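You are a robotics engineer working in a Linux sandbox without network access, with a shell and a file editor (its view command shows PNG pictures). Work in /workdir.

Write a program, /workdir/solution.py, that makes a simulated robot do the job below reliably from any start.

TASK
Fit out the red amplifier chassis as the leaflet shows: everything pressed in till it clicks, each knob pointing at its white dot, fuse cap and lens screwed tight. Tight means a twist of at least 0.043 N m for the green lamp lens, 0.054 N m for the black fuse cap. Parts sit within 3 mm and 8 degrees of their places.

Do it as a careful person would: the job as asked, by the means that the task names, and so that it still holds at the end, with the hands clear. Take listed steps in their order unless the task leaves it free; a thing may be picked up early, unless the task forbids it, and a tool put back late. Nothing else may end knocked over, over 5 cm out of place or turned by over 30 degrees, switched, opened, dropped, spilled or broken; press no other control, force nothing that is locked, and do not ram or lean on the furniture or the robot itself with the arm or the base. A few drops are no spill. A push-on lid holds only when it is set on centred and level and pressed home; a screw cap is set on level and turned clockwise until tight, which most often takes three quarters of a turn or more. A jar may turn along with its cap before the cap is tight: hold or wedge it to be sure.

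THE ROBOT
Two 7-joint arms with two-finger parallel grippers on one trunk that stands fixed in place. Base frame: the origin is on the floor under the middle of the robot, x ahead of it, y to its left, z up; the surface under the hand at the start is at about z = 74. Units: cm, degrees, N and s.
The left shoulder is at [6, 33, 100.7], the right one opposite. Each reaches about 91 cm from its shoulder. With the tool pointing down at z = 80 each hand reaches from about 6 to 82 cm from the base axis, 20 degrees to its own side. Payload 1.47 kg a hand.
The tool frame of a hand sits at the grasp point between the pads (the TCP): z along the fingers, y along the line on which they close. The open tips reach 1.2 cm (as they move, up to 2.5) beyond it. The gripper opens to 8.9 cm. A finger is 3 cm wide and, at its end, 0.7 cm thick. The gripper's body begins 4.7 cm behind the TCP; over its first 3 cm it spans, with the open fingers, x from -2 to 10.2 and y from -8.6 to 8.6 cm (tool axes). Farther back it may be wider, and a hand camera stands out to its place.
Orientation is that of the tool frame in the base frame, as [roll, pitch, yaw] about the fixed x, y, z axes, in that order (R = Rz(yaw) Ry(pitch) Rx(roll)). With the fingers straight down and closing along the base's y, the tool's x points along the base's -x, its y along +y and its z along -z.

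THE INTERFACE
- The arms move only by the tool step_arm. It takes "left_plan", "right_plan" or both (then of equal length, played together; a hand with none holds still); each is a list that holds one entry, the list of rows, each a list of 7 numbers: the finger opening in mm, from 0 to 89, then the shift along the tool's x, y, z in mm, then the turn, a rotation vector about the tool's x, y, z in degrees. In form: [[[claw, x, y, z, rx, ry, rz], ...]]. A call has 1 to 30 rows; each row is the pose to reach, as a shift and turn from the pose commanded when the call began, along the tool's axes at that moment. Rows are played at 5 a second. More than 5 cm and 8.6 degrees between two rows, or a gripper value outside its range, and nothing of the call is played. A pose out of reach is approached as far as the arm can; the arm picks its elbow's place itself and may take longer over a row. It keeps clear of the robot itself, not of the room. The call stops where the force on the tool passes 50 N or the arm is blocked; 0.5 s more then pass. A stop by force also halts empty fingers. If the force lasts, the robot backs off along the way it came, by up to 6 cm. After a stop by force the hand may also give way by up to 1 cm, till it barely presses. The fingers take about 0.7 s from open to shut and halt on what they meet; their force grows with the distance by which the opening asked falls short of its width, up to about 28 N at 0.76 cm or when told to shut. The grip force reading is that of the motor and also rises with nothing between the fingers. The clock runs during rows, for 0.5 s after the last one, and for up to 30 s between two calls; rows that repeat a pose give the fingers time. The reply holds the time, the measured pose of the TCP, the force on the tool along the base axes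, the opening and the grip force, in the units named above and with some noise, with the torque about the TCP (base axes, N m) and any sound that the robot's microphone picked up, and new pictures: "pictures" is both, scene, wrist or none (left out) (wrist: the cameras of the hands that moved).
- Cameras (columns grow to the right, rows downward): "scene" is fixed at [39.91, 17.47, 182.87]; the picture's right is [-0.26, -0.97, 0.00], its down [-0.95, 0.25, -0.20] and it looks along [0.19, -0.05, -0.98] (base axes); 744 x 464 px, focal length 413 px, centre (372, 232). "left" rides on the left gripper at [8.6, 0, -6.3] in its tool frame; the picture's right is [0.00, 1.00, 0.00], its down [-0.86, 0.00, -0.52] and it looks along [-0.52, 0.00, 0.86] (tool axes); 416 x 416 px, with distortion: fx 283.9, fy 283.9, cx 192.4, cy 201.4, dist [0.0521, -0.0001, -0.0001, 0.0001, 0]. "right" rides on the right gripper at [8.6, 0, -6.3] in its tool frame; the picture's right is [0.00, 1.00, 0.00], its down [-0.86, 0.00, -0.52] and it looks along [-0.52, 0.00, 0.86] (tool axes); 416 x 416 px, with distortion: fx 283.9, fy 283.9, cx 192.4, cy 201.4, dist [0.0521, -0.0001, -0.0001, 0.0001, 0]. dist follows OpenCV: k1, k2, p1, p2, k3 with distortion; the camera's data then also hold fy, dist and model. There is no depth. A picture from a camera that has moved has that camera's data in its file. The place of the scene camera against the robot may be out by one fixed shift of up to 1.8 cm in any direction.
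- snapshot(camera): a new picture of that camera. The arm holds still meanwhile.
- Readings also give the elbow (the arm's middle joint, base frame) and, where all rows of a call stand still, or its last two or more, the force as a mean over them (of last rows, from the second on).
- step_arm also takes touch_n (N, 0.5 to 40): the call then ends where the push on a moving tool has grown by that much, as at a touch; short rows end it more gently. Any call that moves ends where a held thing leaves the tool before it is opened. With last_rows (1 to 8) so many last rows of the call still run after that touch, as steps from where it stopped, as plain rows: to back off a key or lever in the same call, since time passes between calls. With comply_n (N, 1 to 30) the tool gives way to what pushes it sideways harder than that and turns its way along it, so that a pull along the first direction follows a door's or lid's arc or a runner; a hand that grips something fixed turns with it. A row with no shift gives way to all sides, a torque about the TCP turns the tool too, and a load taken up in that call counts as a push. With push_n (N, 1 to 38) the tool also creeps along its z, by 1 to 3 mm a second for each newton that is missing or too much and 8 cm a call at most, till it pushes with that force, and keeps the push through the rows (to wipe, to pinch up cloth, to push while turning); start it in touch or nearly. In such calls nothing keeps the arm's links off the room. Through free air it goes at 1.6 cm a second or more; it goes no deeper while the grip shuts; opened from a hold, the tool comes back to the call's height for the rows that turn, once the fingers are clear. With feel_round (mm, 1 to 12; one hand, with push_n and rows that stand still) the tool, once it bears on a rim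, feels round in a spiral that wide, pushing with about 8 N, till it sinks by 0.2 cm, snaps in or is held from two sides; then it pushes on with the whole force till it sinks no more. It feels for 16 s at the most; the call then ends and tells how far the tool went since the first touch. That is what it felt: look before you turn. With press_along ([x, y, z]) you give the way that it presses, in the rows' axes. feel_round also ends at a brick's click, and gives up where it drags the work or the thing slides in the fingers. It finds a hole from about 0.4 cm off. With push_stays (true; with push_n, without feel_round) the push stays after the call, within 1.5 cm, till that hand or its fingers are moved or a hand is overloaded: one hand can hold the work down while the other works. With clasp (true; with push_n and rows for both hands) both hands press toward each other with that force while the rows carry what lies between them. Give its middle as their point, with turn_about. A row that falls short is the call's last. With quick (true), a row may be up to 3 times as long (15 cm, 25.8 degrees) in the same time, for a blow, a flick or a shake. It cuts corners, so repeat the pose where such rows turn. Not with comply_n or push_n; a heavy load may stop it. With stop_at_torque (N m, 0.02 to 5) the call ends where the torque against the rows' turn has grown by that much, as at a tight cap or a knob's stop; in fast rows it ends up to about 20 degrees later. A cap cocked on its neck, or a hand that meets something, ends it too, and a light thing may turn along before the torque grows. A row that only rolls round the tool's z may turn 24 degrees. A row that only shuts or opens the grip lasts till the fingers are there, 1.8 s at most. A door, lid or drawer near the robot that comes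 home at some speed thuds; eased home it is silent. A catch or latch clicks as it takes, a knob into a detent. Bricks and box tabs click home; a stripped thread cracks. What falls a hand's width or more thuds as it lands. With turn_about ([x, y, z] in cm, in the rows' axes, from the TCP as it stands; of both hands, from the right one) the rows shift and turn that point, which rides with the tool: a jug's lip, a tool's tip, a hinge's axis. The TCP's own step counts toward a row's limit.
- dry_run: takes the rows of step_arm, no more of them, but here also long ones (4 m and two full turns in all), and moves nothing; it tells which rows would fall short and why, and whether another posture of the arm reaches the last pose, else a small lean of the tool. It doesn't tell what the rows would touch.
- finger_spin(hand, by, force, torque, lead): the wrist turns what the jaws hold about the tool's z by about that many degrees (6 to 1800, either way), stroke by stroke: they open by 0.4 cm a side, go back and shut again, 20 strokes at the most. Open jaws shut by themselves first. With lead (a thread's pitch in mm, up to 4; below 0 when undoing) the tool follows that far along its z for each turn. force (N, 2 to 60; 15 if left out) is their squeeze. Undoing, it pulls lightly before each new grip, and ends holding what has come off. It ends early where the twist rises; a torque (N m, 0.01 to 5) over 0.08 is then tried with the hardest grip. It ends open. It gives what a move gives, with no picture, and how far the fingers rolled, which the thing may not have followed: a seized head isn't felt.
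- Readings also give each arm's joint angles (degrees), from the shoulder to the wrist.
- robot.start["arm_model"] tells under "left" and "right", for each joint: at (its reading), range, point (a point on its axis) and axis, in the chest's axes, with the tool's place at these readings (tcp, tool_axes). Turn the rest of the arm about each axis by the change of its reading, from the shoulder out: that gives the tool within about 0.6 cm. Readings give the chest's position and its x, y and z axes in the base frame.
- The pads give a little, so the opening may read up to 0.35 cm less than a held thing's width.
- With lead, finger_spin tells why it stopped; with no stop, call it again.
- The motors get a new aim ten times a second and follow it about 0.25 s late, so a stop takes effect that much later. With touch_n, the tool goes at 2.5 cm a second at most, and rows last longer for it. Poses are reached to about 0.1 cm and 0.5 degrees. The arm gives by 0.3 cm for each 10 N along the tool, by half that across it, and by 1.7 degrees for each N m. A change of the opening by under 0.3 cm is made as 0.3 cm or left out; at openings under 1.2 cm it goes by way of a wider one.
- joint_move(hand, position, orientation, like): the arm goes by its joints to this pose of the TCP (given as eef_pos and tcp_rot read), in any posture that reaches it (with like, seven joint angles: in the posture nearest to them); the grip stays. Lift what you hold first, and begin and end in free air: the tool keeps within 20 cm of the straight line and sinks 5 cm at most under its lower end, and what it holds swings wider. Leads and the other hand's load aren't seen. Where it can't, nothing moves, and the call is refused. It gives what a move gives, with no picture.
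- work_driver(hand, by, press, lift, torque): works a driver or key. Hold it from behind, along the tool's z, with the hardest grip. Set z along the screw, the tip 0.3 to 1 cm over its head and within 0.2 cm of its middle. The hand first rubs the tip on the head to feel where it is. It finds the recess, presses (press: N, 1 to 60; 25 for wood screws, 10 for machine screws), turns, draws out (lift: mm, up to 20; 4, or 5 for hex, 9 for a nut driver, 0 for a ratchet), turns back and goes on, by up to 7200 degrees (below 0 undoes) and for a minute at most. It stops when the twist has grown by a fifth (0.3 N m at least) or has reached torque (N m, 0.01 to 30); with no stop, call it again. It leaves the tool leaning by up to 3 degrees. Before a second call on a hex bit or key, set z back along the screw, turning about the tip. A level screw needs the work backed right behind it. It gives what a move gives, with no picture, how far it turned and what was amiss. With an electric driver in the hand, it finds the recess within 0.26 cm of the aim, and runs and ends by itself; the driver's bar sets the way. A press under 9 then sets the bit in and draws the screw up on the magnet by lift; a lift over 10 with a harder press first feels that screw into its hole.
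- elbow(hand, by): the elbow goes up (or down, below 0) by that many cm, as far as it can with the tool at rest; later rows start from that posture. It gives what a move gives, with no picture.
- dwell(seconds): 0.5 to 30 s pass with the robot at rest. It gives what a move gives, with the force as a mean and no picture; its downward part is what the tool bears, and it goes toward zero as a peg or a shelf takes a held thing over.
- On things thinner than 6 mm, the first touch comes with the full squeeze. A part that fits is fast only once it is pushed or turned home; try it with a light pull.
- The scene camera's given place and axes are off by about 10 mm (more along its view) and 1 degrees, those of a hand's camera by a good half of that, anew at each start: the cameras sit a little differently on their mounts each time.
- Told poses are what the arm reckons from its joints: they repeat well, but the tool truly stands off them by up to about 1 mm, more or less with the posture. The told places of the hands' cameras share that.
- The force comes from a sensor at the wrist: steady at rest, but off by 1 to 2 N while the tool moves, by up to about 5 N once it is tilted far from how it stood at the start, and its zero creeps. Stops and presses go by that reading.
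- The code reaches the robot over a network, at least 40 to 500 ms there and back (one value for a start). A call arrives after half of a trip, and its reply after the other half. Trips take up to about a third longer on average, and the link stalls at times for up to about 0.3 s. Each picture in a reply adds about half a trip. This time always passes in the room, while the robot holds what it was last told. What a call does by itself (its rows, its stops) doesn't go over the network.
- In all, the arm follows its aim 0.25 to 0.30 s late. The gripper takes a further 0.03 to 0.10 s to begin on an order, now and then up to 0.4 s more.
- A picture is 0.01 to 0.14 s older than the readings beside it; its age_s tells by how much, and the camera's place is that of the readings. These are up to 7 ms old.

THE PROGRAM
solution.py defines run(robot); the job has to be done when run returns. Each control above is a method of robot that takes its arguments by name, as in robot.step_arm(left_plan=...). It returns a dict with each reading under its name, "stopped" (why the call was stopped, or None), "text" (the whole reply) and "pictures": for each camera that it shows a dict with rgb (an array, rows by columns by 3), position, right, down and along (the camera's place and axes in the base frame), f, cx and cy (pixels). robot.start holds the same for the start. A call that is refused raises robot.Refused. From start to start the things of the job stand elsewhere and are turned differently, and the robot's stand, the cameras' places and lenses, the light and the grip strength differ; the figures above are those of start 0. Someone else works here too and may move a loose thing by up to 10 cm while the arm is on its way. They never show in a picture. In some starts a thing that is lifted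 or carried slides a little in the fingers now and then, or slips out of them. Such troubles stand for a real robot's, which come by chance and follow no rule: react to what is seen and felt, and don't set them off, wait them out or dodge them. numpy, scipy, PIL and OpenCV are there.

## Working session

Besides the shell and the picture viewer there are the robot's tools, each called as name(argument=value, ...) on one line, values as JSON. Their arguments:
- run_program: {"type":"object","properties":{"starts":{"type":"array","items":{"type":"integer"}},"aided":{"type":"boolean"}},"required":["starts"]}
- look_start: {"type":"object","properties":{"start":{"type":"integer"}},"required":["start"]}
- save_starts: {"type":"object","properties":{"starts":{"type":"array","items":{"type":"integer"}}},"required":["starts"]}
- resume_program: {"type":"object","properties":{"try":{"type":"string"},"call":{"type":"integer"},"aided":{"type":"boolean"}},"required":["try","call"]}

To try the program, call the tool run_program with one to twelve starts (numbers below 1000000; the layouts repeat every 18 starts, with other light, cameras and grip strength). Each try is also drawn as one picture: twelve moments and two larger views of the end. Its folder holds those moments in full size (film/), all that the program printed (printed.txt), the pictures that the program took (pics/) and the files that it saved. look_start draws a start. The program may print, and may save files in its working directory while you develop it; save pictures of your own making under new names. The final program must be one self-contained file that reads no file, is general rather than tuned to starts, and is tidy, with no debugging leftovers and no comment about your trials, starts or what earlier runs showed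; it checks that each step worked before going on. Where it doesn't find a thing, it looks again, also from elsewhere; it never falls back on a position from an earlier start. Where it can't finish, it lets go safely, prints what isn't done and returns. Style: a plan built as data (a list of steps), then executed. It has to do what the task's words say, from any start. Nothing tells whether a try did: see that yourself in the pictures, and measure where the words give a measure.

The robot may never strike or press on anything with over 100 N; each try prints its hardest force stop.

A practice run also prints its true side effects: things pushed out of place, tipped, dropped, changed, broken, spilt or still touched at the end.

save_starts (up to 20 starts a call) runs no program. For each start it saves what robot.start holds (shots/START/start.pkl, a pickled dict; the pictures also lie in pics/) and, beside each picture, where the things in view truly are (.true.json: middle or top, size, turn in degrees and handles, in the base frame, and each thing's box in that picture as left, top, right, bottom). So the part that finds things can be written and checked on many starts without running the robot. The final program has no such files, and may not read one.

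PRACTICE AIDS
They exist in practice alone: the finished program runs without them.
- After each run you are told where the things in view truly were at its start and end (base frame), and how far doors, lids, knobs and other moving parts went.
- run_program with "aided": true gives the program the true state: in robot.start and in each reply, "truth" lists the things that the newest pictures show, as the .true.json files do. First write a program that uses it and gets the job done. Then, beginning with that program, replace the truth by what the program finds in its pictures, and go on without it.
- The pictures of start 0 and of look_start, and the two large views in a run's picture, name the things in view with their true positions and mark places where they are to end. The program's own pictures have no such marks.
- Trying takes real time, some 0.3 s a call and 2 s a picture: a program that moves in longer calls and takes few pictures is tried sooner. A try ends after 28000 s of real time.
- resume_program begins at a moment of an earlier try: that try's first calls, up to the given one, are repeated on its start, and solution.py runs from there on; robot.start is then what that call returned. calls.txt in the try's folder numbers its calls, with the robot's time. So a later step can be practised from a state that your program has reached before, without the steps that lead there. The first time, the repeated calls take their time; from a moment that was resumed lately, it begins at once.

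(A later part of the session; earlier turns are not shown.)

```bash
cd /workdir && cat src/e_plan.py
```

```text
# ---------------------------------------------------------------- planning grasps

@dataclass(eq=False)
class Grasp:
    tool: np.ndarray        # in the part's frame
    width: float            # between the pads
    cost: float = 0.0
    firm: bool = True       # fit to stand the part up or to press it home


@dataclass
class Goal:
    """Frames of which a part is to take one: from rise above, and with room to be turned clockwise by sweep."""
    frames: list
    rise: float
    sweep: int = 0
    prices: object = 0.0
    place: str = "bench"


@dataclass
class Visit:
    """From the posture q, the tool comes straight down to the pose tool, with the part at frame."""
    frame: np.ndarray
    tool: np.ndarray
    goal: Goal
    gap: float              # of the open fingers
    q: np.ndarray


@dataclass
class Move:
    part: Part
    grasp: Grasp
    pick: Visit
    put: Visit


PICK_PLAYS, PUT_PLAYS = (1.5, 0.8), (1.0,)     # by how much the fingers open wider than the part
GYRATION = 15.0         # how far from its middle the chassis rubs on the bench, on average


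def upright_grasps(kind):
    """Grasps of a standing part; the fingers lean toward its x, or along a knob's blade."""
    out = []
    for n, low in enumerate(kind.lows):
        for lean in (0, 8, 12, 15, 18, 22, 26, 30, 40, 50, 60):
            axes = pointing(0, lean)
            corner = np.array([np.interp(lean, (0, 15, 45, 90), (-1.5, -0.55 if kind in (LENS, CAP) else -1.0, 0, 1.0)), 0, low])
            centre = corner + 1.5 * axes[:, 0] - tip_reach(kind.width) * axes[:, 2]
            for roll in (0, 180):
                for yaw in (90, -90) if kind is KNOB else (0,):
                    tool = pose(-0.4 * Y * (kind is KNOB), turn(Z, yaw)) @ pose(centre, pointing(0, lean, roll))
                    out.append(Grasp(tool, kind.width, (lean / 40) ** 2 + 0.5 * n + roll / 400))
    return out


def lying_grasp(kind, middle, depth, lean, roll):
    """A grasp across a lying part, whose x points down, with the pads' lowest corner by depth under its axis."""
    axes, tip = pointing(0, lean), tip_reach(kind.width)
    centre = max(depth, 0.2) * X - 1.5 * np.sign(axes[0, 0]) * axes[:, 0] - tip * axes[:, 2]
    heights = np.linspace(-6, 6, 241)
    x, _, z = ((np.outer(heights, Z) - centre) @ axes).T
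    on_pad = (np.abs(x) < 1.5) & (np.abs(z - tip + PAD_LENGTH / 2) < PAD_LENGTH / 2)
    return pose(centre + (min(depth - 0.2, 0), 0, middle - heights[on_pad].mean()), pointing(0, lean, roll))


def lying_grasps(kind):
    """Grasps of a lying part: deep ones across it; for tight places shallow ones, ones at an end and from end to end."""
    out = []
    height, slope = kind.rest
    spare = min(0.25, kind.width / 4)
    for n, middle in enumerate(kind.middles):
        deepest = height + middle * np.sin(np.radians(slope)) - spare
        for depth in [deepest] + [d for d in (0.75, 0.3, -0.15) if d < deepest - 0.25 and (d > 0 or height > 1.5)]:
            for lean in (30, 38, 45, 52, 58, 64, 72, 90, 105, 120, 135) if depth > 0 else (90,):
                cost = abs(lean - 45) / 40 + 0.5 * n + 2 * (deepest - depth) + 2 * (depth < 0)
                out += [Grasp(lying_grasp(kind, middle, depth, lean, roll), kind.width, cost, depth >= min(deepest, 0.7))
                        for roll in (0, 180)]
    depths = height - spare, min(0.45, height - spare)
    barrel = [z for z, radius in kind.outline if abs(2 * radius - kind.width) < 0.1]
    for depth, middle, roll in lattice(depths, (barrel[0] - 0.3, barrel[-1] + 0.3) if len(barrel) > 1 else (), (0, 180)):
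        if all(radius < kind.width / 2 + 0.05 for z, radius in kind.outline if abs(z - middle) < 1.8):
            centre = (depth - tip_reach(kind.width), 0, middle)
            out.append(Grasp(pose(centre, pointing(0, 90, roll)), kind.width, 3.5 - depth, False))
    for depth, aside, roll in lattice(depths, (0, -0.9, 0.9) if kind.length < 7.5 else (), (0, 180)):
        centre = (depth - tip_reach(kind.length), aside, kind.length / 2)
        out.append(Grasp(pose(centre, np.c_[Y, Z, X] @ turn(Z, roll)), kind.length, 4 + abs(aside) - depth, False))
    return out


def trailing(chassis, place, way, length):
    """The frames that the chassis slides through, cm by cm, as this place on it is pulled this way."""
    frames = [chassis]
    for _ in range(length):
        lever = frames[-1][:3, :3] @ (*place, 0)
        spin = np.degrees(np.cross(lever, way)[2] / (GYRATION ** 2 + lever @ lever))
        frames.append(nudged(frames[-1], (*way[:2], spin), (*place, 0))[0])
    return np.array(frames[1:])


class Planner:
    def __init__(self, hand, world):
        self.hand, self.world = hand, world
        self.left = {}          # for each part, the frames that it has been taken from
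        self.failed = []        # poses of the tool in which a part did not go home

    def outward(self, place):
        return heading(place - self.hand.arm.shoulder)

    def alike(self, kind, frame, rise, **more):
        """The goal of all frames that stand for this pose of a part."""
        z = frame[:3, 2]
        if kind is KNOB:
            return Goal([frame], rise, **more)
        if abs(z[2]) > 0.8:
            yaws = self.outward(frame[:3, 3]) + np.arange(0, 360, 5 if more.get("sweep") else 15)
            return Goal([along(frame[:3, 3], z) @ pose(R=turn(Z, yaw)) for yaw in yaws], rise, **more)
        x, tilts = unit(z * z[2] - Z), np.array([0, -8, 8, -16, 16, -25, 25, -33, 33, -42, 42])
        frames = [pose(frame[:3, 3], np.c_[x, np.cross(z, x), z] @ turn(Z, tilt)) for tilt in tilts]
        return Goal(frames, rise, prices=np.abs(tilts) / 15, **more)

    def options(self, kind, grasps, goal, solids, plays):
        """For each grasp, the goal's frames where the hand has room: (cost, frame, opening), best first."""
        count = len(goal.frames)
        frames, holds = np.tile(goal.frames, (len(grasps), 1, 1)), np.repeat([g.tool for g in grasps], count, 0)
        tools, widths = frames @ holds, np.repeat([g.width for g in grasps], count)
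        cost, gaps = np.full(len(tools), np.inf), np.zeros(len(tools))
        for width in set(widths):
            for n, play in enumerate(plays):
                opening = min(max(width, kind.girth) + play, 8.9)
                stations = [(opening, lift, 0) for lift in np.r_[0, 0.7, 1.5:goal.rise:1.5, goal.rise]] + [(width, 0, 0)]
                stations += [(opening, 0, angle) for angle in range(10, goal.sweep + 1, 10)]
                fine = np.flatnonzero(self.hand.arm.within_reach(tools) & (widths == width) & np.isinf(cost))
                for gap, lift, angle in stations:
                    spheres = hand_spheres(gap)
                    spheres[:BODY, 3] -= 0.2
                    at = pose(lift * Z) @ frames[fine] @ pose(R=turn(Z, -angle)) @ holds[fine]
                    fine = fine[solids.clearance(carried(at, spheres), spheres[:, 3]) > 0.25]
                cost[fine], gaps[fine] = 0.6 * n, opening
        for tool in self.failed:
            difference = np.abs(tools - tool)[:, :3]
            cost[(difference[..., :3].max((1, 2)) < 0.2) & (difference[..., 3].max(1) < 2.5)] += 20
        out = unit((frames[:, :3, 3] - self.hand.arm.shoulder) * (1, 1, 0))
        x, _, z = (out[:, None] @ tools[:, :3, :3])[:, 0].T
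        cost += 0.5 * (1 - x) + 1.5 * (np.hypot(*tools[:, :2, 2].T) - z)
        cost, gaps = cost.reshape(-1, count) + goal.prices, gaps.reshape(-1, count)
        return [[(c[k], goal.frames[k], g[k]) for k in np.argsort(c) if np.isfinite(c[k])] for c, g in zip(cost, gaps)]

    def visit(self, grasp, options, goal, solids):
        for _, frame, gap in options[:4] + options[4::len(options) // 5 + 1]:
            tool = frame @ grasp.tool
            poses = [shifted(tool, h * Z) for h in np.linspace(goal.rise, -0.4, int(goal.rise / 2) + 2)]
            poses += [frame @ pose(R=turn(Z, -angle)) @ grasp.tool for angle in range(10, goal.sweep + 1, 10)]
            q = self.hand.posture(poses, solids, gap)
            if q is not None:
                return Visit(frame, tool, goal, gap, q)
        return None

    def put(self, kind, grasp, goal, solids):
        return goal.frames and self.visit(grasp, self.options(kind, [grasp], goal, solids, PUT_PLAYS)[0], goal, solids)

    def grasps(self, kind, standing):
        """The grasps that keep the gripper's body off the part."""
        own = Part(kind, np.eye(4)).solids()
        grasps = upright_grasps(kind) if standing else lying_grasps(kind)
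        bodies = np.array([apply(g.tool, hand_spheres(g.width)[BODY:, :3]) for g in grasps])
        return [g for g, room in zip(grasps, own.clearance(bodies, hand_spheres(2)[BODY:, 3])) if room > 0.1]

    def transfer(self, part, goal, without=()):
        """The move that brings the part to one of the goal's frames, or None."""
        if not goal.frames:
            return None
        kind, solids = part.kind, self.world.solids((part, *without))
        source = self.alike(kind, part.frame, 6.0 if part.stands else 5.0)
        grasps = [g for g in self.grasps(kind, part.stands) if g.firm or goal.frames[0][2, 2] < 0.8]
        picks = {g: found for g, found in zip(grasps, self.options(kind, grasps, source, solids, PICK_PLAYS)) if found}
        grasps = sorted(picks, key=lambda g: g.cost + picks[g][0][0])
        for batch in (grasps[n:n + 24] for n in range(0, len(grasps), 24)):
            puts = {g: found for g, found in zip(batch, self.options(kind, batch, goal, solids, PUT_PLAYS)) if found}
            for grasp in sorted(puts, key=lambda g: g.cost + picks[g][0][0] + puts[g][0][0]):
                pick = self.visit(grasp, picks[grasp], source, solids)
                put = pick and self.visit(grasp, puts[grasp], goal, solids)
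                if put:
                    return Move(part, grasp, pick, put)
        return None

    def seats(self, step):
        """The goals that stand for the step's seat; for a screwed part, one for each length of stroke."""
        return [self.alike(step.kind, self.world.seat(step), step.travel + 2.5, sweep=sweep, place="seat")
                for sweep in ((60, 40, 30, 20) if step.way == "screw" else (0,))]

    def grip_again(self, step):
        """A grasp of the part that stands in the step's seat, and the way down to it."""
        solids, grasps = self.world.solids([self.world.placed[step]]), self.grasps(step.kind, True)
        for goal in self.seats(step):
            goal.rise = 6.0
            found = {g: o for g, o in zip(grasps, self.options(step.kind, grasps, goal, solids, PUT_PLAYS)) if o}
            for grasp in sorted(found, key=lambda g: g.cost + found[g][0][0]):
                visit = self.visit(grasp, found[grasp], goal, solids)
                if visit:
                    return grasp, visit
        raise Trouble(f"the hand has no way to the {step.name}")

    def free_places(self, part, upright, away_from=None):
        """A goal of roomy places for a part: in the rack or on the bench top, where it is easily taken up again."""
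        kind, world, shoulder = part.kind, self.world, self.hand.arm.shoulder
        solids = sum((p.solids() for p in world.parts if p is not part), world.bare_chassis())
        if upright and kind.holes:
            holes = np.array([hole for other in KINDS if other.pins == kind.pins for hole in world.holes(other)])
            distances = np.linalg.norm((holes[:, :3, 3] - (away_from or part).middle)[:, :2], axis=1)
            holes = holes[has_room(kind, holes, solids, -0.3) & (distances > (8 if away_from else 1))]
            return Goal([frame for hole in holes for frame in self.alike(kind, hole, 0).frames], kind.pins + 3, place="rack")
        places = apply(world.bench, lattice(np.arange(-7.5, 30, 1.5), np.arange(-8, 52, 1.5), [0]))
        places = places[np.linalg.norm((places - shoulder)[:, :2], axis=1) < (70 if upright else 77)]
        places = places[np.linalg.norm((places - (away_from or part).middle)[:, :2], axis=1) > (12 if away_from else 2)]
        solids += Solids(world.room().boxes[1:]) + world.reserved
        frames, prices = [], []
        for yaw in range(-180, 180, 30):
            rests = np.array([pose(p, turn(Z, self.outward(p) + yaw + 90)) if upright else lying(kind, p, self.outward(p) + yaw + 180)
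                              for p in places])
            room = solids.clearance(carried(rests, kind.spheres), kind.spheres[:, 3])
            price = np.where(room > 0.8, 4 - room + np.abs(np.linalg.norm((places - shoulder)[:, :2], axis=1) - 56) / 20, np.inf)
            if not upright:
                spheres, open_to = hand_spheres(kind.girth + 1.2), []
                for lean in (38, 58, 90):
                    tools = rests @ lying_grasp(kind, kind.middles[0], 0.5, lean, 0)
                    open_to.append(self.hand.arm.within_reach(tools, 2.5) & (solids.clearance(carried(tools, spheres), spheres[:, 3]) > 0.3))
                price += np.select([open_to[0] & open_to[1], open_to[0] | open_to[1], open_to[2]], [0, 1.5, 5], np.inf)
            for before in self.left.get(part, ()):
                price[np.abs(rests - before).max((1, 2)) < 0.8] = np.inf
            price += abs(np.sin(np.radians(yaw))) if kind is KNOB else 0 if upright else abs(yaw) / 25
            for _ in range(10):
                best = np.argmin(price)
                if np.isfinite(price[best]):
                    frames.append(rests[best])
                    prices.append(price[best])
                    price[np.linalg.norm(places - places[best], axis=1) < 2.5] = np.inf
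        return Goal(frames, 3.5, prices=np.array(prices))

    def way_on(self, part, without=()):
        """A move that stands the part up, or else lays it where it is easier to take."""
        upright = self.free_places(part, True)
        move = self.transfer(part, upright, without)
        return move or (not part.stands and self.transfer(part, self.free_places(part, False), without))

    def next_move(self, step):
        """A move that seats a part for this step, else one that prepares for that."""
        parts = sorted(self.world.loose(step.kind), key=lambda part: not part.stands)
        if not parts:
            raise Trouble(f"no {step.kind.name} is to be found")
        move = self.first_move((self.transfer(part, goal) for goal in self.seats(step) for part in parts),
                               map(self.way_on, parts), map(self.make_room, parts), map(self.slide, parts), self.tidying())
        if move is None:
            raise Trouble(f"the hand has no way to the {step.kind.name}")
        return move

    @staticmethod
    def first_move(*choices):
        return next((move for moves in choices for move in moves if move), None)

    def tidying(self):
        """Moves that stand lying parts up, which makes room on the bench."""
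        return (self.transfer(part, self.free_places(part, True)) for part in self.world.loose() if not part.stands)

    def make_room(self, part):
        """A move that takes away a neighbour which hinders the part."""
        gaps = {other: other.solids().clearance(carried(part.frame[None], part.kind.spheres), part.kind.spheres[:, 3])[0]
                for other in self.world.loose() if other is not part}
        near = [other for other in sorted(gaps, key=gaps.get) if gaps[other] < 3.9]
        if not self.way_on(part, near):
            return None
        near.sort(key=lambda other: not self.way_on(part, [other]))
        return self.first_move(self.transfer(other, self.free_places(other, other.stands, part)) for other in near)

    def slide(self, part):
        """A move that draws a hemmed-in part into the open, under the tips of the fingers."""
        kind, solids = part.kind, self.world.solids([part])
        if part.stands and kind is not KNOB:
            return None
        frame, gap = self.alike(kind, part.frame, 0).frames[0], kind.width / 2
        hand, around = hand_spheres(gap), Solids(solids.boxes[1:], solids.cylinders)
        ways = np.array([level(angle) for angle in range(0, 360, 20)])
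        paths = np.array([[shifted(frame, d * way) for d in np.linspace(0, 3.5, 8)] for way in ways])
        room = around.clearance(carried(paths.reshape(-1, 4, 4), kind.spheres), kind.spheres[:, 3]).reshape(len(ways), -1)
        for k, roll in lattice(np.argsort(-room[:, -1]), (0, 180)).astype(int):
            if part.stands:
                hold = pose((0, 0, kind.length + tip_reach(gap)), pointing(90, 0, roll))
            else:
                hold = pose((-0.87 * kind.width / 2 - tip_reach(gap), 0, kind.middles[0]), pointing(0, 90, roll))
            tools, end = paths[k] @ hold, apply(inverse(self.world.bench), paths[k, -1, :3, 3])
            if (room[k].min() > min(room[k, 0] - 0.05, 0.3) and room[k, -1] > room[k, 0] + 0.5 and end[0] > -7
                    and solids.clearance(carried(tools, hand), hand[:, 3]).min() > 0):
                q = self.hand.posture([shifted(tools[0], 3 * Z), *tools[::2], tools[-1], shifted(tools[-1], 3 * Z)], solids, gap)
                if q is not None:
                    goal = Goal([], 3.0, place="slide")
                    return Move(part, Grasp(hold, gap), Visit(frame, tools[0], goal, gap, q), Visit(paths[k, -1], tools[-1], goal, gap, q))
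        return None

    def clearing_move(self):
        """A move that takes a part out of the chassis's way, or None where that is free."""
        world = self.world
        gaps = {part: world.reserved.clearance(carried(part.frame[None], part.kind.spheres), part.kind.spheres[:, 3])[0]
                for part in world.loose() if not (part.stands and part.kind.holes)}
        near = [part for part in sorted(gaps, key=gaps.get) if gaps[part] < (0.7 if part.stands else 3.5)]
        move = self.first_move(map(self.way_on, near), map(self.make_room, near), map(self.slide, near))
        if move is None and any(gaps[part] < 0.5 for part in near):
            raise Trouble("a part lies in the chassis's way")
        return move

    def seatable(self, step, chassis):
        """Whether the step can be done, with all earlier ones done, where the chassis stands at this frame."""
        world = World(self.world.bench, chassis)
        world.parts = [Part(earlier.kind, world.seat(earlier), True) for earlier in PLAN[:PLAN.index(step)]]
        goal, solids, grasps = Planner(self.hand, world).seats(step)[-1], world.solids(), self.grasps(step.kind, True)
        options = self.options(step.kind, grasps, goal, solids, PUT_PLAYS)
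        return any(found and self.visit(grasp, found, goal, solids) for grasp, found in zip(grasps, options))

    def reach_limits(self):
        """For each step, the distance from the shoulder that its seat may have; None where all are near enough."""
        limits, needs = [], []
        for step in PLAN:
            way = (self.hand.arm.shoulder - self.world.seat(step)[:3, 3]) * (1, 1, 0)
            nearer = (d for d in np.r_[-0.15, 0.6:15] if self.seatable(step, shifted(self.world.chassis, d * unit(way))))
            needs.append(next(nearer, 15))
            limits.append(np.linalg.norm(way) - (needs[-1] + 0.8 if needs[-1] > 0 else -2))
        log('needs', np.array(needs))  #L
        return np.array(limits) if max(needs) > 0 else None

    def pulls(self, limits):
        """Pulls at the transformers that bring the seats within their limits: (handle, frames of the chassis)."""
        world, shoulder = self.world, self.hand.arm.shoulder
        outline = np.r_[lattice(np.linspace(-22, 22, 23), (-10, 10), [1]), lattice((-22, 22), np.linspace(-10, 10, 11), [1])]
        seats, fixed = np.array([step.seat for step in PLAN]), Solids(world.room().boxes[1:4])

        def cost(pulls):
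            end = pulls[-1][1][-1] if pulls else world.chassis
            beyond = np.linalg.norm((apply(end, seats) - shoulder)[:, :2], axis=1) - limits
            return np.maximum(beyond, 0).sum() + sum(0.4 + 0.03 * len(frames) for _, frames in pulls)

        plans = [[]]
        for _ in range(3):
            for plan in list(plans):
                start = plan[-1][1][-1] if plan else world.chassis
                for handle in HANDLES:
                    place, across, _ = handle
                    if np.linalg.norm((apply(start, (*place, 0)) - shoulder)[:2]) > 76:
                        continue
                    for side, slant in lattice((0, 180), (-24, -12, 0, 12, 24)):
                        frames = trailing(start, place, start[:3, :3] @ level(across + side + slant), 9)
                        count = np.cumprod(fixed.clearance(carried(frames, outline), np.zeros(len(outline))) > 0.6).sum()
                        plans += [plan + [(handle, frames[:n])] for n in range(1, count + 1)]
            plans = sorted(plans, key=cost)[:12]
        return plans[0]

    def handle_grip(self, handle):
        """A way down to a grip across a transformer, or None."""
        (place, across, width), chassis, solids = handle, self.world.chassis, self.world.solids()
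        gap = min(width + 3, 8.9)
        spheres = hand_spheres(gap)
        outward = 90 * round((self.outward(apply(chassis, (*place, 0))) - heading(chassis[:3, 0])) / 90)
        for lean, roll in lattice((0, 7, 14, 20), (90, -90)):
            axes = chassis[:3, :3] @ pointing(outward, lean, roll + across - outward)
            lowest = (carried(pose(R=axes)[None], spheres)[0, :, 2] - spheres[:, 3]).min() - tip_reach(width) + tip_reach(gap)
            tool = pose(apply(chassis, (*place, DECK + 0.7 - lowest)), axes)
            q = self.hand.posture([shifted(tool, h * Z) for h in (7, 3.5, 0)], solids, gap)
            if q is not None and solids.clearance(carried(tool[None], spheres), spheres[:, 3])[0] > -0.3:
                return Visit(chassis, tool, Goal([], 7.0), gap, q)
        return None
```

```bash
cd /workdir && cat src/i_job.py
```

```text
# ---------------------------------------------------------------- the job

# How high over its seat a part may bear and still count as entered, for each way of fitting.
MOUTH = {"press": 2.0, "cover": 3.5, "drop": 0.85, "screw": 0.6}


class Job:
    def __init__(self, robot):
        readings = dict(robot.start)
        self.hand, self.spare = (Hand(robot, side, readings) for side in HANDS)
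        self.hand.other, self.spare.other = self.spare, self.hand
        self.eyes = Eyes(self.hand)
        self.mishaps = (Trouble, robot.Refused)
        self.world = self.planner = None
        self.done = set()
        self.part = self.grasp = None       # what the hand holds, and how
        self.zero = None                    # the wrench on the tool just before it came down

    def draw_near(self):
        """Pulls the chassis nearer where some of its seats are out of reach."""
        world, planner = self.world, self.planner
        for _ in range(7):
            limits = planner.reach_limits()
            pulls = [] if limits is None else planner.pulls(limits)
            if not pulls:
                break
            world.reserved = Solids([box(*CHASSIS, frame) for _, frames in pulls for frame in frames])
            self.handle(planner.clearing_move)
            self.pull(*pulls[0])
        world.reserved = Solids()

    def pull(self, handle, frames):
        """Slides the chassis through these frames, as far as it follows the hand."""
        hand, world = self.hand, self.world
        grip = self.planner.handle_grip(handle)
        if grip is None:
            raise Trouble("the chassis cannot be gripped")
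        hand.grip(grip.gap)
        hand.swing(grip.q, world.solids())
        zero = hand.wrench(1)
        if hand.approach(grip.tool, 0.5, 5) > 0.5 or abs(hand.grip(0) - handle[2] - 0.3) > 1.0:
            raise Trouble("the fingers missed the transformer")
        note(hand, f'handle {handle} {len(frames)} {(frames[-1] - world.chassis)[:2, 3]}')  #L
        hold, width = inverse(world.chassis) @ hand.pose, hand.gap
        way = [between(a, b, share) for a, b in zip([world.chassis, *frames], frames) for share in (0.5, 1)]
        steps = [b @ inverse(a) for a, b in zip([world.chassis, *way], way)]
        for step in steps[:1] + steps:
            hand.haul(step, zero)
            note(hand, f'pulled')  #L
            if np.linalg.norm(hand.force(zero)) > 43 or abs(hand.gap - width) > 0.6:
                break
        hand.ease(zero)
        moved = hand.pose @ inverse(hold)
        world.move_chassis(pose((*moved[:2, 3], world.chassis[2, 3]), turn(Z, heading(moved[:3, 0]))))
        hand.grip(grip.gap)
        hand.shift(grip.goal.rise * Z, 1.0)
        self.eyes.locate_chassis(moved=True)
        log('  now', world.chassis[:2, 3], heading(world.chassis[:3, 0]).round(1), 'wanted', frames[-1][:2, 3], heading(frames[-1][:3, 0]).round(1))  #L

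    @property
    def held_frame(self):
        return self.hand.pose @ inverse(self.grasp.tool)

    def height(self, put):
        """How high the held part stands over its place."""
        return self.held_frame[2, 3] - put.frame[2, 3]

    def holds(self):
        return abs(self.hand.gap - self.grasp.width) < 0.35 and self.hand.read("grasp_force") > 8

    def check_hold(self):
        if not self.holds():
            raise Trouble(f"the {self.part.kind.name} slipped from the fingers")

    def close_on(self, part, grasp, tool, rise):
        """Comes down round a part and grips it."""
        hand = self.hand
        hand.move(shifted(tool, rise * Z))
        if hand.approach(shifted(tool, 1.5 * Z), 0.5, 5) > 0.3 or hand.approach(tool, 0.25, 5) > 0.3:
            raise Trouble(f"the fingers met something beside the {part.kind.name}")
        hand.grip(grasp.width - 1)
        note(hand, f'grip short')  #L
        sag = inverse(tool) @ hand.pose
        self.grasp = Grasp(grasp.tool @ pose(sag[:3, 3] * (1, 0, 1)), grasp.width)
        if not self.holds():
            raise Trouble(f"the {part.kind.name} is not between the pads")
        self.part = part
        self.world.parts.remove(part)
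        hand.load = np.c_[apply(inverse(self.grasp.tool), part.kind.spheres[:, :3]), part.kind.spheres[:, 3]]

    def take(self, move, scans):
        """Picks the part up, after a last look at it."""
        hand, part, pick = self.hand, move.part, move.pick
        hand.grip(pick.gap)
        hand.swing(pick.q, self.world.solids())
        planned = part.frame
        if not self.eyes.still_there(part, scans):
            self.eyes.examine(part)
            if apart(part.frame, planned)[0] > 0.5:
                raise Trouble(f"the {part.kind.name} has been moved")
            hand.swing(pick.q, self.world.solids())
        tool = part.frame @ inverse(planned) @ pick.tool
        self.close_on(part, move.grasp, tool, pick.goal.rise)
        hand.shift(2 * Z, 0.6)
        hand.move(shifted(tool, pick.goal.rise * Z), 1.2)
        self.check_hold()

    def take_again(self, step):
        """Grips the part that stands in the step's seat but is not fast yet."""
        grasp, put = self.planner.grip_again(step)
        log('== again', step.name, round(np.degrees(np.arccos(min(1, -grasp.tool[2, 2])))), put.goal.sweep or '')  #L
        self.hand.grip(put.gap)
        self.hand.swing(put.q, self.world.solids())
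        self.zero, self.hand.clicked = self.hand.wrench(1), False
        self.close_on(self.world.placed[step], grasp, put.tool, put.goal.rise)
        del self.world.placed[step]
        return put

    def lower(self, put, travel):
        """Brings the held part down on its place until it bears; tells how high over that it then is."""
        hand, tool = self.hand, put.frame @ self.grasp.tool
        hand.clicked = False
        hand.swing(put.q, self.world.solids())
        hand.move(shifted(tool, put.goal.rise * Z))
        self.zero = hand.wrench(1)
        self.eyes.picture(); log('  held', held(self))  #L
        self.check_hold()
        if hand.approach(shifted(tool, (travel + 0.6) * Z), 0.3, 4) < 0.2:
            hand.approach(shifted(tool, -0.5 * Z), 0.15, 3)
        self.check_hold()
        note(hand, f'touch {self.held_frame[:3, 3] - put.frame[:3, 3]}')  #L
        return self.height(put)

    def feel_in(self, put):
        self.hand.feel_in(9, 0.45)
        note(self.hand, f'feel {self.held_frame[:3, 3] - put.frame[:3, 3]}')  #L
        return self.height(put)

    def push(self, put, force):
        """Presses the held part down with up to this force, and with half of it while it is still on a rim."""
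        hand, centre = self.hand, (self.hand.pose[:3, 3] + (put.frame @ self.grasp.tool)[:3, 3]) / 2
        for _ in range(22):
            height = self.height(put)
            if hand.clicked or not -0.7 < height < 2 or hand.force(self.zero)[2] > force * (0.5 if height > 0.6 else 1):
                break
            hand.bear_down(self.zero, centre)
            note(hand, f'push {self.held_frame[:3, 3] - put.frame[:3, 3]}')  #L
        return self.height(put)

    def release(self, put, step=None):
        """Lets the held part go, in the step's seat if there is one, and lifts the hand off it."""
        hand, part = self.hand, self.part
        hand.ease(self.zero)
        hand.grip(put.gap)
        part.frame, part.fitted = put.frame, step is not None
        self.world.parts.append(part)
        if step:
            self.world.placed[step] = part
        self.part, hand.load = None, np.zeros((0, 4))
        hand.shift(2 * Z, 0.7)
        hand.shift((put.goal.rise - 2) * Z, 1.5)

    def set_down(self, put):
        """Puts the held part on the bench top or into the rack."""
        sinks = self.part.kind.pins if put.goal.place == "rack" else 0.0
        height = self.lower(put, sinks)
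        for _ in range(2):
            if sinks and height > 0.45:
                self.feel_in(put)
                height = self.push(put, 14)
        if height > (0.45 if sinks else 1.0 if put.frame[2, 2] > 0.8 else 2.2):
            self.planner.failed.append(put.tool)
            raise Trouble(f"the {self.part.kind.name} does not come down on its place")
        self.release(put)

    def slide(self, move):
        """Draws a part over the bench top under the finger tips."""
        hand, pick = self.hand, move.pick
        hand.grip(pick.gap)
        hand.swing(pick.q, self.world.solids())
        hand.move(shifted(pick.tool, pick.goal.rise * Z))
        if not 0.1 < hand.approach(shifted(pick.tool, -0.6 * Z), 0.15, 3) < 1.1:
            raise Trouble(f"the fingers missed the {move.part.kind.name}")
        note(hand, f'slide {(hand.pose - pick.tool)[:3, 3]}')  #L
        hand.shift((move.put.tool - pick.tool)[:3, 3], 0.2, push_n=6)
        note(hand, f'slid {(hand.pose - move.put.tool)[:3, 3]}')  #L
        hand.shift(pick.goal.rise * Z, 0.5)
        move.part.frame = move.put.frame

    def handle(self, next_move):
        """Makes the moves that next_move gives, until there is none or one to a seat: there it ends holding the part."""
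        examined = {}
        for _ in range(24):
            move = next_move()
            if move is None:
                return None
            if move.part not in examined:
                examined[move.part] = self.eyes.examine(move.part)
                continue
            log('==', move.part.kind.name, move.part.middle, 's' if move.part.stands else 'l', gtag(move), '->', move.put.goal.place, move.put.frame[:3, 3], move.put.goal.sweep or '')  #L
            scans = examined.pop(move.part)
            self.planner.left.setdefault(move.part, []).append(move.part.frame)
            if move.put.goal.place == "slide":
                self.slide(move)
                continue
            self.take(move, scans)
            if move.put.goal.place == "seat":
                return move.put
            self.set_down(move.put)
        raise Trouble("no good grasp is to be had")

    def enter(self, step, put):
        """Brings the held part into the mouth of its seat."""
        height = self.lower(put, step.travel)
        if step.way in ("drop", "screw") and height > MOUTH[step.way] - 0.08:
            height = self.feel_in(put)
        if height > MOUTH[step.way]:
            raise Trouble(f"the {step.name} does not go into its place")

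    def press(self, step, put):
        for attempt in range(4):
            if attempt:
                self.hand.ease(self.zero)
                self.feel_in(put)
            self.push(put, 34)
            if self.hand.clicked:
                return
        raise Trouble(f"the {step.name} does not click home")

    def cover(self, step, put):
        self.push(put, 34)
        if not self.hand.clicked:
            raise Trouble(f"the {step.name} does not click home")

    def drop(self, step, put):
        """Nothing is left to do: the part falls home when the fingers open."""

    def screw(self, step, put):
        hand, part, axis = self.hand, self.part, put.frame[:3, 3]
        home, resisted = put.frame @ self.grasp.tool, False
        while part.turned < 2000:
            start = hand.pose
            if resisted and self.twist(step, axis, put.goal.sweep):
                break
            resisted = not resisted and not hand.turn_down(axis, put.goal.sweep, stop_at_torque=0.08)
            part.turned += max(apart(start, hand.pose)[1], 5)
            if resisted: note(hand, f'stop {part.turned:.0f}')  #L
            hand.grip(put.gap)
            hand.move(home)
            hand.move(home)
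            self.zero = hand.wrench() if resisted else self.zero
            hand.grip(step.kind.width - 1)
            self.check_hold()
        log('  turned', round(part.turned))  #L
        if not 250 < part.turned < 2000:
            raise Trouble(f"the {step.name} does not run on its thread")

    def twist(self, step, axis, sweep):
        """Turns the gripped part on by little steps; True once it takes clearly more than the step's torque."""
        hand = self.hand
        for _ in range(sweep // 2):
            hand.turn_down(axis, 2)
            force, torque = (hand.wrench() - self.zero) @ hand.pose[:3, :3].T
            twist = torque[2] + np.cross(hand.pose[:3, 3] - axis, force)[2] / 100
            log('    twist', round(twist, 3))  #L
            if twist > step.torque + 0.07:
                return True
        return False

    def fit(self, step):
        world, planner = self.world, self.planner
        self.eyes.locate_chassis()
        if not world.placed or not planner.seatable(step, world.chassis):
            self.draw_near()
        again = step in world.placed
        put = self.take_again(step) if again else self.handle(lambda: planner.next_move(step))
        entered = again
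        try:
            if not again:
                self.enter(step, put)
                entered = True
            getattr(self, step.way)(step, put)
        except Trouble:
            if self.holds():
                planner.failed.append(put.tool)
            if entered and step.way != "press":
                self.release(put, step)
            raise
        self.release(put, step)
        self.done.add(step)
        if not self.verify([step]):
            raise Trouble(f"the {step.name} does not sit in its place")
        log('  RESULT', step.name, result(self, world.placed[step]))  #L

    def verify(self, steps):
        """Looks at the parts of these steps where none covers them; a step whose part is not in its seat is due again."""
        placed = self.world.placed
        covered = {earlier for earlier in steps for later in placed
                   if later.seat[:2] == earlier.seat[:2] and PLAN.index(later) > PLAN.index(earlier)}
        lost = [step for step in steps if step in placed and step not in covered and not self.eyes.inspect(step)]
        for step in lost:
            log('  LOST', step.name)  #L
            self.world.parts.remove(placed.pop(step))
            self.done.discard(step)
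        return not lost

    def let_go(self):
        """Empties the hand safely and lifts it clear."""
        hand = self.hand
        if self.part and not self.holds():
            self.part, hand.load = None, np.zeros((0, 4))
        if not self.part:
            hand.grip(hand.gap + 0.8)
        hand.shift(8 * Z, 1.0)
        if self.part and self.holds():
            kind, solids = self.part.kind, self.world.solids()
            goals = (self.planner.free_places(self.part, upright) for upright in (False, True) if upright or kind.rest)
            put = next(filter(None, (self.planner.put(kind, self.grasp, goal, solids) for goal in goals)), None)
            if put is None:
                raise Trouble(f"no place to put the {kind.name} down")
            self.set_down(put)
        self.part, hand.load = None, np.zeros((0, 4))
        hand.climb(self.eyes.unsurveyed())
        hand.grip(8.9)

    def work(self):
        """Does the steps of the plan in their order; after a mishap it tidies up, looks at everything and goes on."""
        self.hand.grip(8.9)
        self.spare.go([pose((22, -30, 108), pointing(20))], UNSEEN)
        self.world = self.eyes.find_bench()
        self.planner = Planner(self.hand, self.world)
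        mishaps, in_a_row = 0, 0
        while True:
            try:
                if in_a_row:
                    self.let_go()
                    self.eyes.locate_chassis()
                    self.verify(PLAN)
                if in_a_row or not self.world.parts:
                    self.eyes.survey()
                step = next((step for step in PLAN if step not in self.done), None)
                if step:
                    self.fit(step)
                elif self.verify(PLAN):
                    return
                else:
                    raise Trouble("a part has come out again")
                in_a_row = 0
            except self.mishaps:
                import sys; mishap = sys.exc_info()[1]  #L
                log('TROUBLE', mishap); note(self.hand, 'then'); self.eyes.picture(); log('     ', f'#{len(PICS) - 1}')  #L
                mishaps, in_a_row = mishaps + 1, in_a_row + 1
                if mishaps > 15 or in_a_row > 4:
                    raise


def run(robot):
    job = Job(robot)
    try:
        job.work()
    except job.mishaps as mishap:
        print(f"Stopped: {mishap}. Not done: {', '.join(step.name for step in PLAN if step not in job.done)}.")
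        if job.planner:
            with suppress(*job.mishaps):
                job.let_go()
    finally:  #L
        dump()  #L
```

```bash
cd /workdir && cat src/h_eyes.py
```

```text
# ---------------------------------------------------------------- looking

SURFACE = 74.0
# Until the bench has been seen, everything low ahead of the robot and everything off to its sides counts as solid.
WALLS = Solids([box((-90, 49, 0), (150, 90, 200))])
UNSEEN = WALLS + Solids([box((37, -90, 0), (150, 90, SURFACE + 14)), box((37, -90, 0), (150, -14, 150)),
                         box((-20, -48, 60), (17, 48, SURFACE))])
# Place along the dials, distance, lean, bearing and roll of the views that calibrate the camera.
CALIBRATION = ((-7, 25, 0, 0, 0), (0, 24, 0, 0, 60), (-13, 22, 15, 0, 120), (-3, 22, 35, 0, 60), (-15, 22, 40, 0, 0),
               (-9, 22, 35, 0, -60), (-2, 22, 15, 0, -120), (-14, 24, 0, 0, -60), (1, 22, 30, 0, 0))
# Places on the bench top that a survey looks at, and those that it adds where a part is still missing.
SURVEY = ((22, -8), (12, -8), (4, -8), (-6, -8), (-6, 4), (4, 8), (-6, 16), (4, 22), (-6, 28), (4, 36), (-6, 39),
          (-6, 50), (4, 50), (14, 50), (24, 50))
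WIDER_SURVEY = ((32, 50), (32, 35), (32, 20), (32, 5), (32, -8), (18, -3), (10, 2), (9, 14), (9, 28), (10, 42), (0, 46),
                (-9, 34), (-9, 10), (0, -4))
DECK_SURVEY = ((-17, 4), (-6, 4), (6, 4), (17, 4), (17, -5), (6, -5), (-6, -5), (-17, -5))


class Eyes:
    """Finds things with the camera of the working hand."""

    def __init__(self, hand):
        self.hand, self.mount, self.world = hand, np.eye(4), None

    def picture(self):
        self.hand.call("dwell", seconds=0.8)
        self.hand.call("snapshot", camera=self.hand.side)
        keep(self)  #L
        return self.hand.readings["pictures"][self.hand.side]

    def scan(self, on_chassis=False):
        picture, hand = self.picture(), self.hand
        return Scan(picture, self.mount, self.world, hand.pose, np.r_[hand_spheres(hand.gap), hand.load], on_chassis)

    def aim(self, point, groups, distance, lean=0.0, bearing=0.0, roll=0.0):
        """Takes the camera to the free viewpoint nearest to the one asked; bearing 0 looks away from the shoulder."""
        outward = heading(point - self.hand.arm.shoulder)
        wish = pointing(outward + bearing, lean)[:, 2]
        ways = [(bearing, lean), (0, 0)] + [(b, a) for a in (12, 24, 36, 48) for b in range(0, 360, 45)]
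        ranked = []
        for b, a in ways:
            axes = pointing(outward + b, a)
            cost = np.degrees(np.arccos(min(1, axes[:, 2] @ wish)))
            ranked += [(cost + abs(r) / 4, pose(point - distance * axes[:, 2], axes @ turn(Z, 90 + b + roll + r)))
                       for r in range(-180, 180, 30)]
        return self.hand.go([camera @ inverse(CAMERA_IN_TOOL) for _, camera in sorted(ranked, key=lambda r: r[0])], *groups)

    def unsurveyed(self):
        """The known solids, and the whole bench top taken as full of parts."""
        return [self.world.solids(), Solids([box((BENCH[0][0], -14, 0), (40, 57, 11), self.world.bench)])]

    def overview(self, groups):
        """Views of the whole bench, one after the other."""
        for x, y in ((66, 16), (72, 28), (72, 2), (56, 16)):
            if self.aim(np.array([x, y, SURFACE]), groups, 55, 20, 15):
                yield View(self.picture(), self.mount)

    def find_bench(self):
        for view in self.overview([UNSEEN]):
            chassis, red = find_chassis(view, SURFACE)
            bench, wood = find_rack(view, SURFACE)
            log('overview', round(red, 2), round(wood, 2))  #L
            if red > 0.55 and wood > 0.42:
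                self.world = World(bench, chassis)
                if self.calibrate():
                    if self.aim(apply(bench, (0, 21, 0)), [UNSEEN], 50, 10):
                        view = View(self.picture(), self.mount)
                    view.camera = view.told @ self.mount
                    self.world.bench = find_rack(view, self.world.chassis[2, 3])[0]
                    return self.world
        raise Trouble("the chassis or the rack is not to be found")

    def calibrate(self):
        """Learns how the camera sits, and where the chassis is, from the dots of the dials."""
        world = self.world
        views = [View(self.picture(), self.mount) for x, *view in CALIBRATION
                 if self.aim(apply(world.chassis, (x, CONTROL_ROW, DECK)), self.unsurveyed() + [WALLS], *view)]
        for reach in (2.6, 0.5):
            fit = fit_dots(views, world.chassis, self.mount, reach, calibrate=True)
            if fit is None:
                return False
            world.chassis, self.mount = fit
            for view in views:
                view.camera = view.told @ self.mount
        log('mount', self.mount[:3, 3], rotvec(self.mount[:3, :3]), 'chassis', world.chassis[:3, 3], heading(world.chassis[:3, 0]).round(2), choff(world))  #L
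        return True

    def locate_chassis(self, moved=False):
        """Checks where the chassis stands, and looks for it afresh where it is not there."""
        world = self.world
        for search_first in (False, True):
            if search_first:
                view = next(self.overview(self.unsurveyed() + [UNSEEN]), None)
                found = view and find_chassis(view, world.chassis[2, 3])
                if not found or found[1] < 0.4:
                    break
                world.move_chassis(found[0])
                moved = True
            views, fit = [], None
            for x, lean, roll in ((-7, 10, 0), (-2, 25, 50), (-12, 25, -50), (-7, 0, 120)):
                if self.aim(apply(world.chassis, (x, CONTROL_ROW, DECK)), self.unsurveyed(), 26, lean, 0, roll):
                    views.append(View(self.picture(), self.mount))
                    fit = fit_dots(views, world.chassis, self.mount, 1.5)
                    log('  chassis', fit and ((fit[0] - world.chassis)[:2, 3], round(apart(fit[0], world.chassis)[1], 2)), choff(world))  #L
                    if fit and not moved and np.less(apart(fit[0], world.chassis), (0.15, 0.4)).all():
                        return
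            if fit:
                world.move_chassis(fit[0])
                return
        raise Trouble("the chassis is not to be found")

    def survey(self):
        """Finds all the loose parts anew."""
        world, scans = self.world, []
        for places, lean in ((SURVEY, 0), (WIDER_SURVEY, 15)):
            scans += [self.scan() for x, y in places if self.aim(apply(world.bench, (x, y, 0)), self.unsurveyed(), 27, lean)]
            if not world.parts:
                world.bench = fit_edges(RACK_EDGES, world.bench, scans, 0.6)
                log('bench', world.bench[:3, 3], heading(world.bench[:3, 0]).round(2))  #L
            world.parts = list(world.placed.values())
            world.parts += find_parts(world, scans, apply(world.bench, BENCH_TOP))
            if len(world.parts) == len(PLAN):
                break
        else:
            scans = [self.scan(on_chassis=True) for x, y in DECK_SURVEY
                     if self.aim(apply(world.chassis, (x, y, DECK)), self.unsurveyed(), 26)]
            world.parts += find_parts(world, scans, apply(world.chassis, DECK_TOP))
        for can in world.loose(CAN):
            if not can.stands:
                self.tell_ends(can)

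    def tell_ends(self, can):
        """Looks at a lying can's ends and turns its frame round where the foot is not the open one."""
        vote = 0.0
        ends = [(apply(can.frame, (0, 0, z)), way) for z, way in ((0, -1), (CAN.length, 1))]
        for centre, way in sorted(ends, key=lambda end: np.linalg.norm(end[0] - self.hand.arm.shoulder)):
            outward = way * can.frame[:3, 2]
            bearing = heading(-outward) - heading(centre - self.hand.arm.shoulder)
            if self.aim(centre, self.unsurveyed(), 24, 36, bearing):
                scan = self.scan(self.world.on_deck(can))
                if unit(scan.camera[:3, 3] - centre) @ outward > 0.25:
                    vote += way * closed_end(scan, centre, outward)
            if abs(vote) > 0.3:
                break
        log('   can ends', round(vote, 2))  #L
        if vote < 0:
            can.frame = can.frame @ pose(CAN.length * Z, turn(X, 180))

    def confirm(self, part, scans, least=0.65):
        """Refines the frame of a loose part; Trouble where the scans do not show it there."""
        frame, score = track(part.kind, part.frame, scans)
        belief = score / USUAL[part.kind][int(part.stands)]
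        log('  confirm', round(belief, 2), (Part(part.kind, frame).middle - part.middle)[:2], round(apart(frame, part.frame)[1], 1), off(Part(part.kind, frame)))  #L
        if belief < least:
            raise Trouble(f"the {part.kind.name} is not where it was")
        part.frame = frame

    def examine(self, part):
        """Looks closely at a loose part from above, from two sides."""
        lean = 25 if part.stands and part.kind.length > 3 else 10
        scans = [self.scan(self.world.on_deck(part)) for roll in (-30, 30)
                 if self.aim(part.middle, [self.world.solids()], 22, lean, 2 * roll, roll)]
        self.confirm(part, scans)
        return scans

    def still_there(self, part, scans):
        """A last look at a part from just over it, and from the sides again where that leaves a doubt."""
        seen, scan = part.frame, self.scan(self.world.on_deck(part))
        if sample(scan.open, scan.project(apply(seen, part.kind.spheres[:, :3]))).mean() < 0.7 or scan.camera[2, 2] > -0.55:
            return True
        frame, score = polish(part.kind, seen, [scan])
        log('  last look', round(score / USUAL[part.kind][int(part.stands)], 2), np.round(apart(frame, seen), 2))  #L
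        if score < 0.5 * USUAL[part.kind][int(part.stands)] or apart(frame, seen)[0] > 0.5:
            return False
        self.confirm(part, scans + [scan])
        return True

    def inspect(self, step):
        """Looks at a seat, from up to four sides; True where the step's part sits there as it should."""
        seat = self.world.seat(step)
        for bearing in (0, 70, -70, 180):
            if self.aim(apply(seat, (0, 0, step.kind.length / 2)), self.unsurveyed(), 23, 25, bearing):
                frame, score = polish(step.kind, seat, [self.scan(on_chassis=True)])
                log('  inspect', f'#{len(PICS) - 1}', round(score, 2), np.round(apart(frame, seat), 2))  #L
                if score > SEATED[step.kind] and apart(frame, seat)[1] < 6:
                    return True
        return False
```

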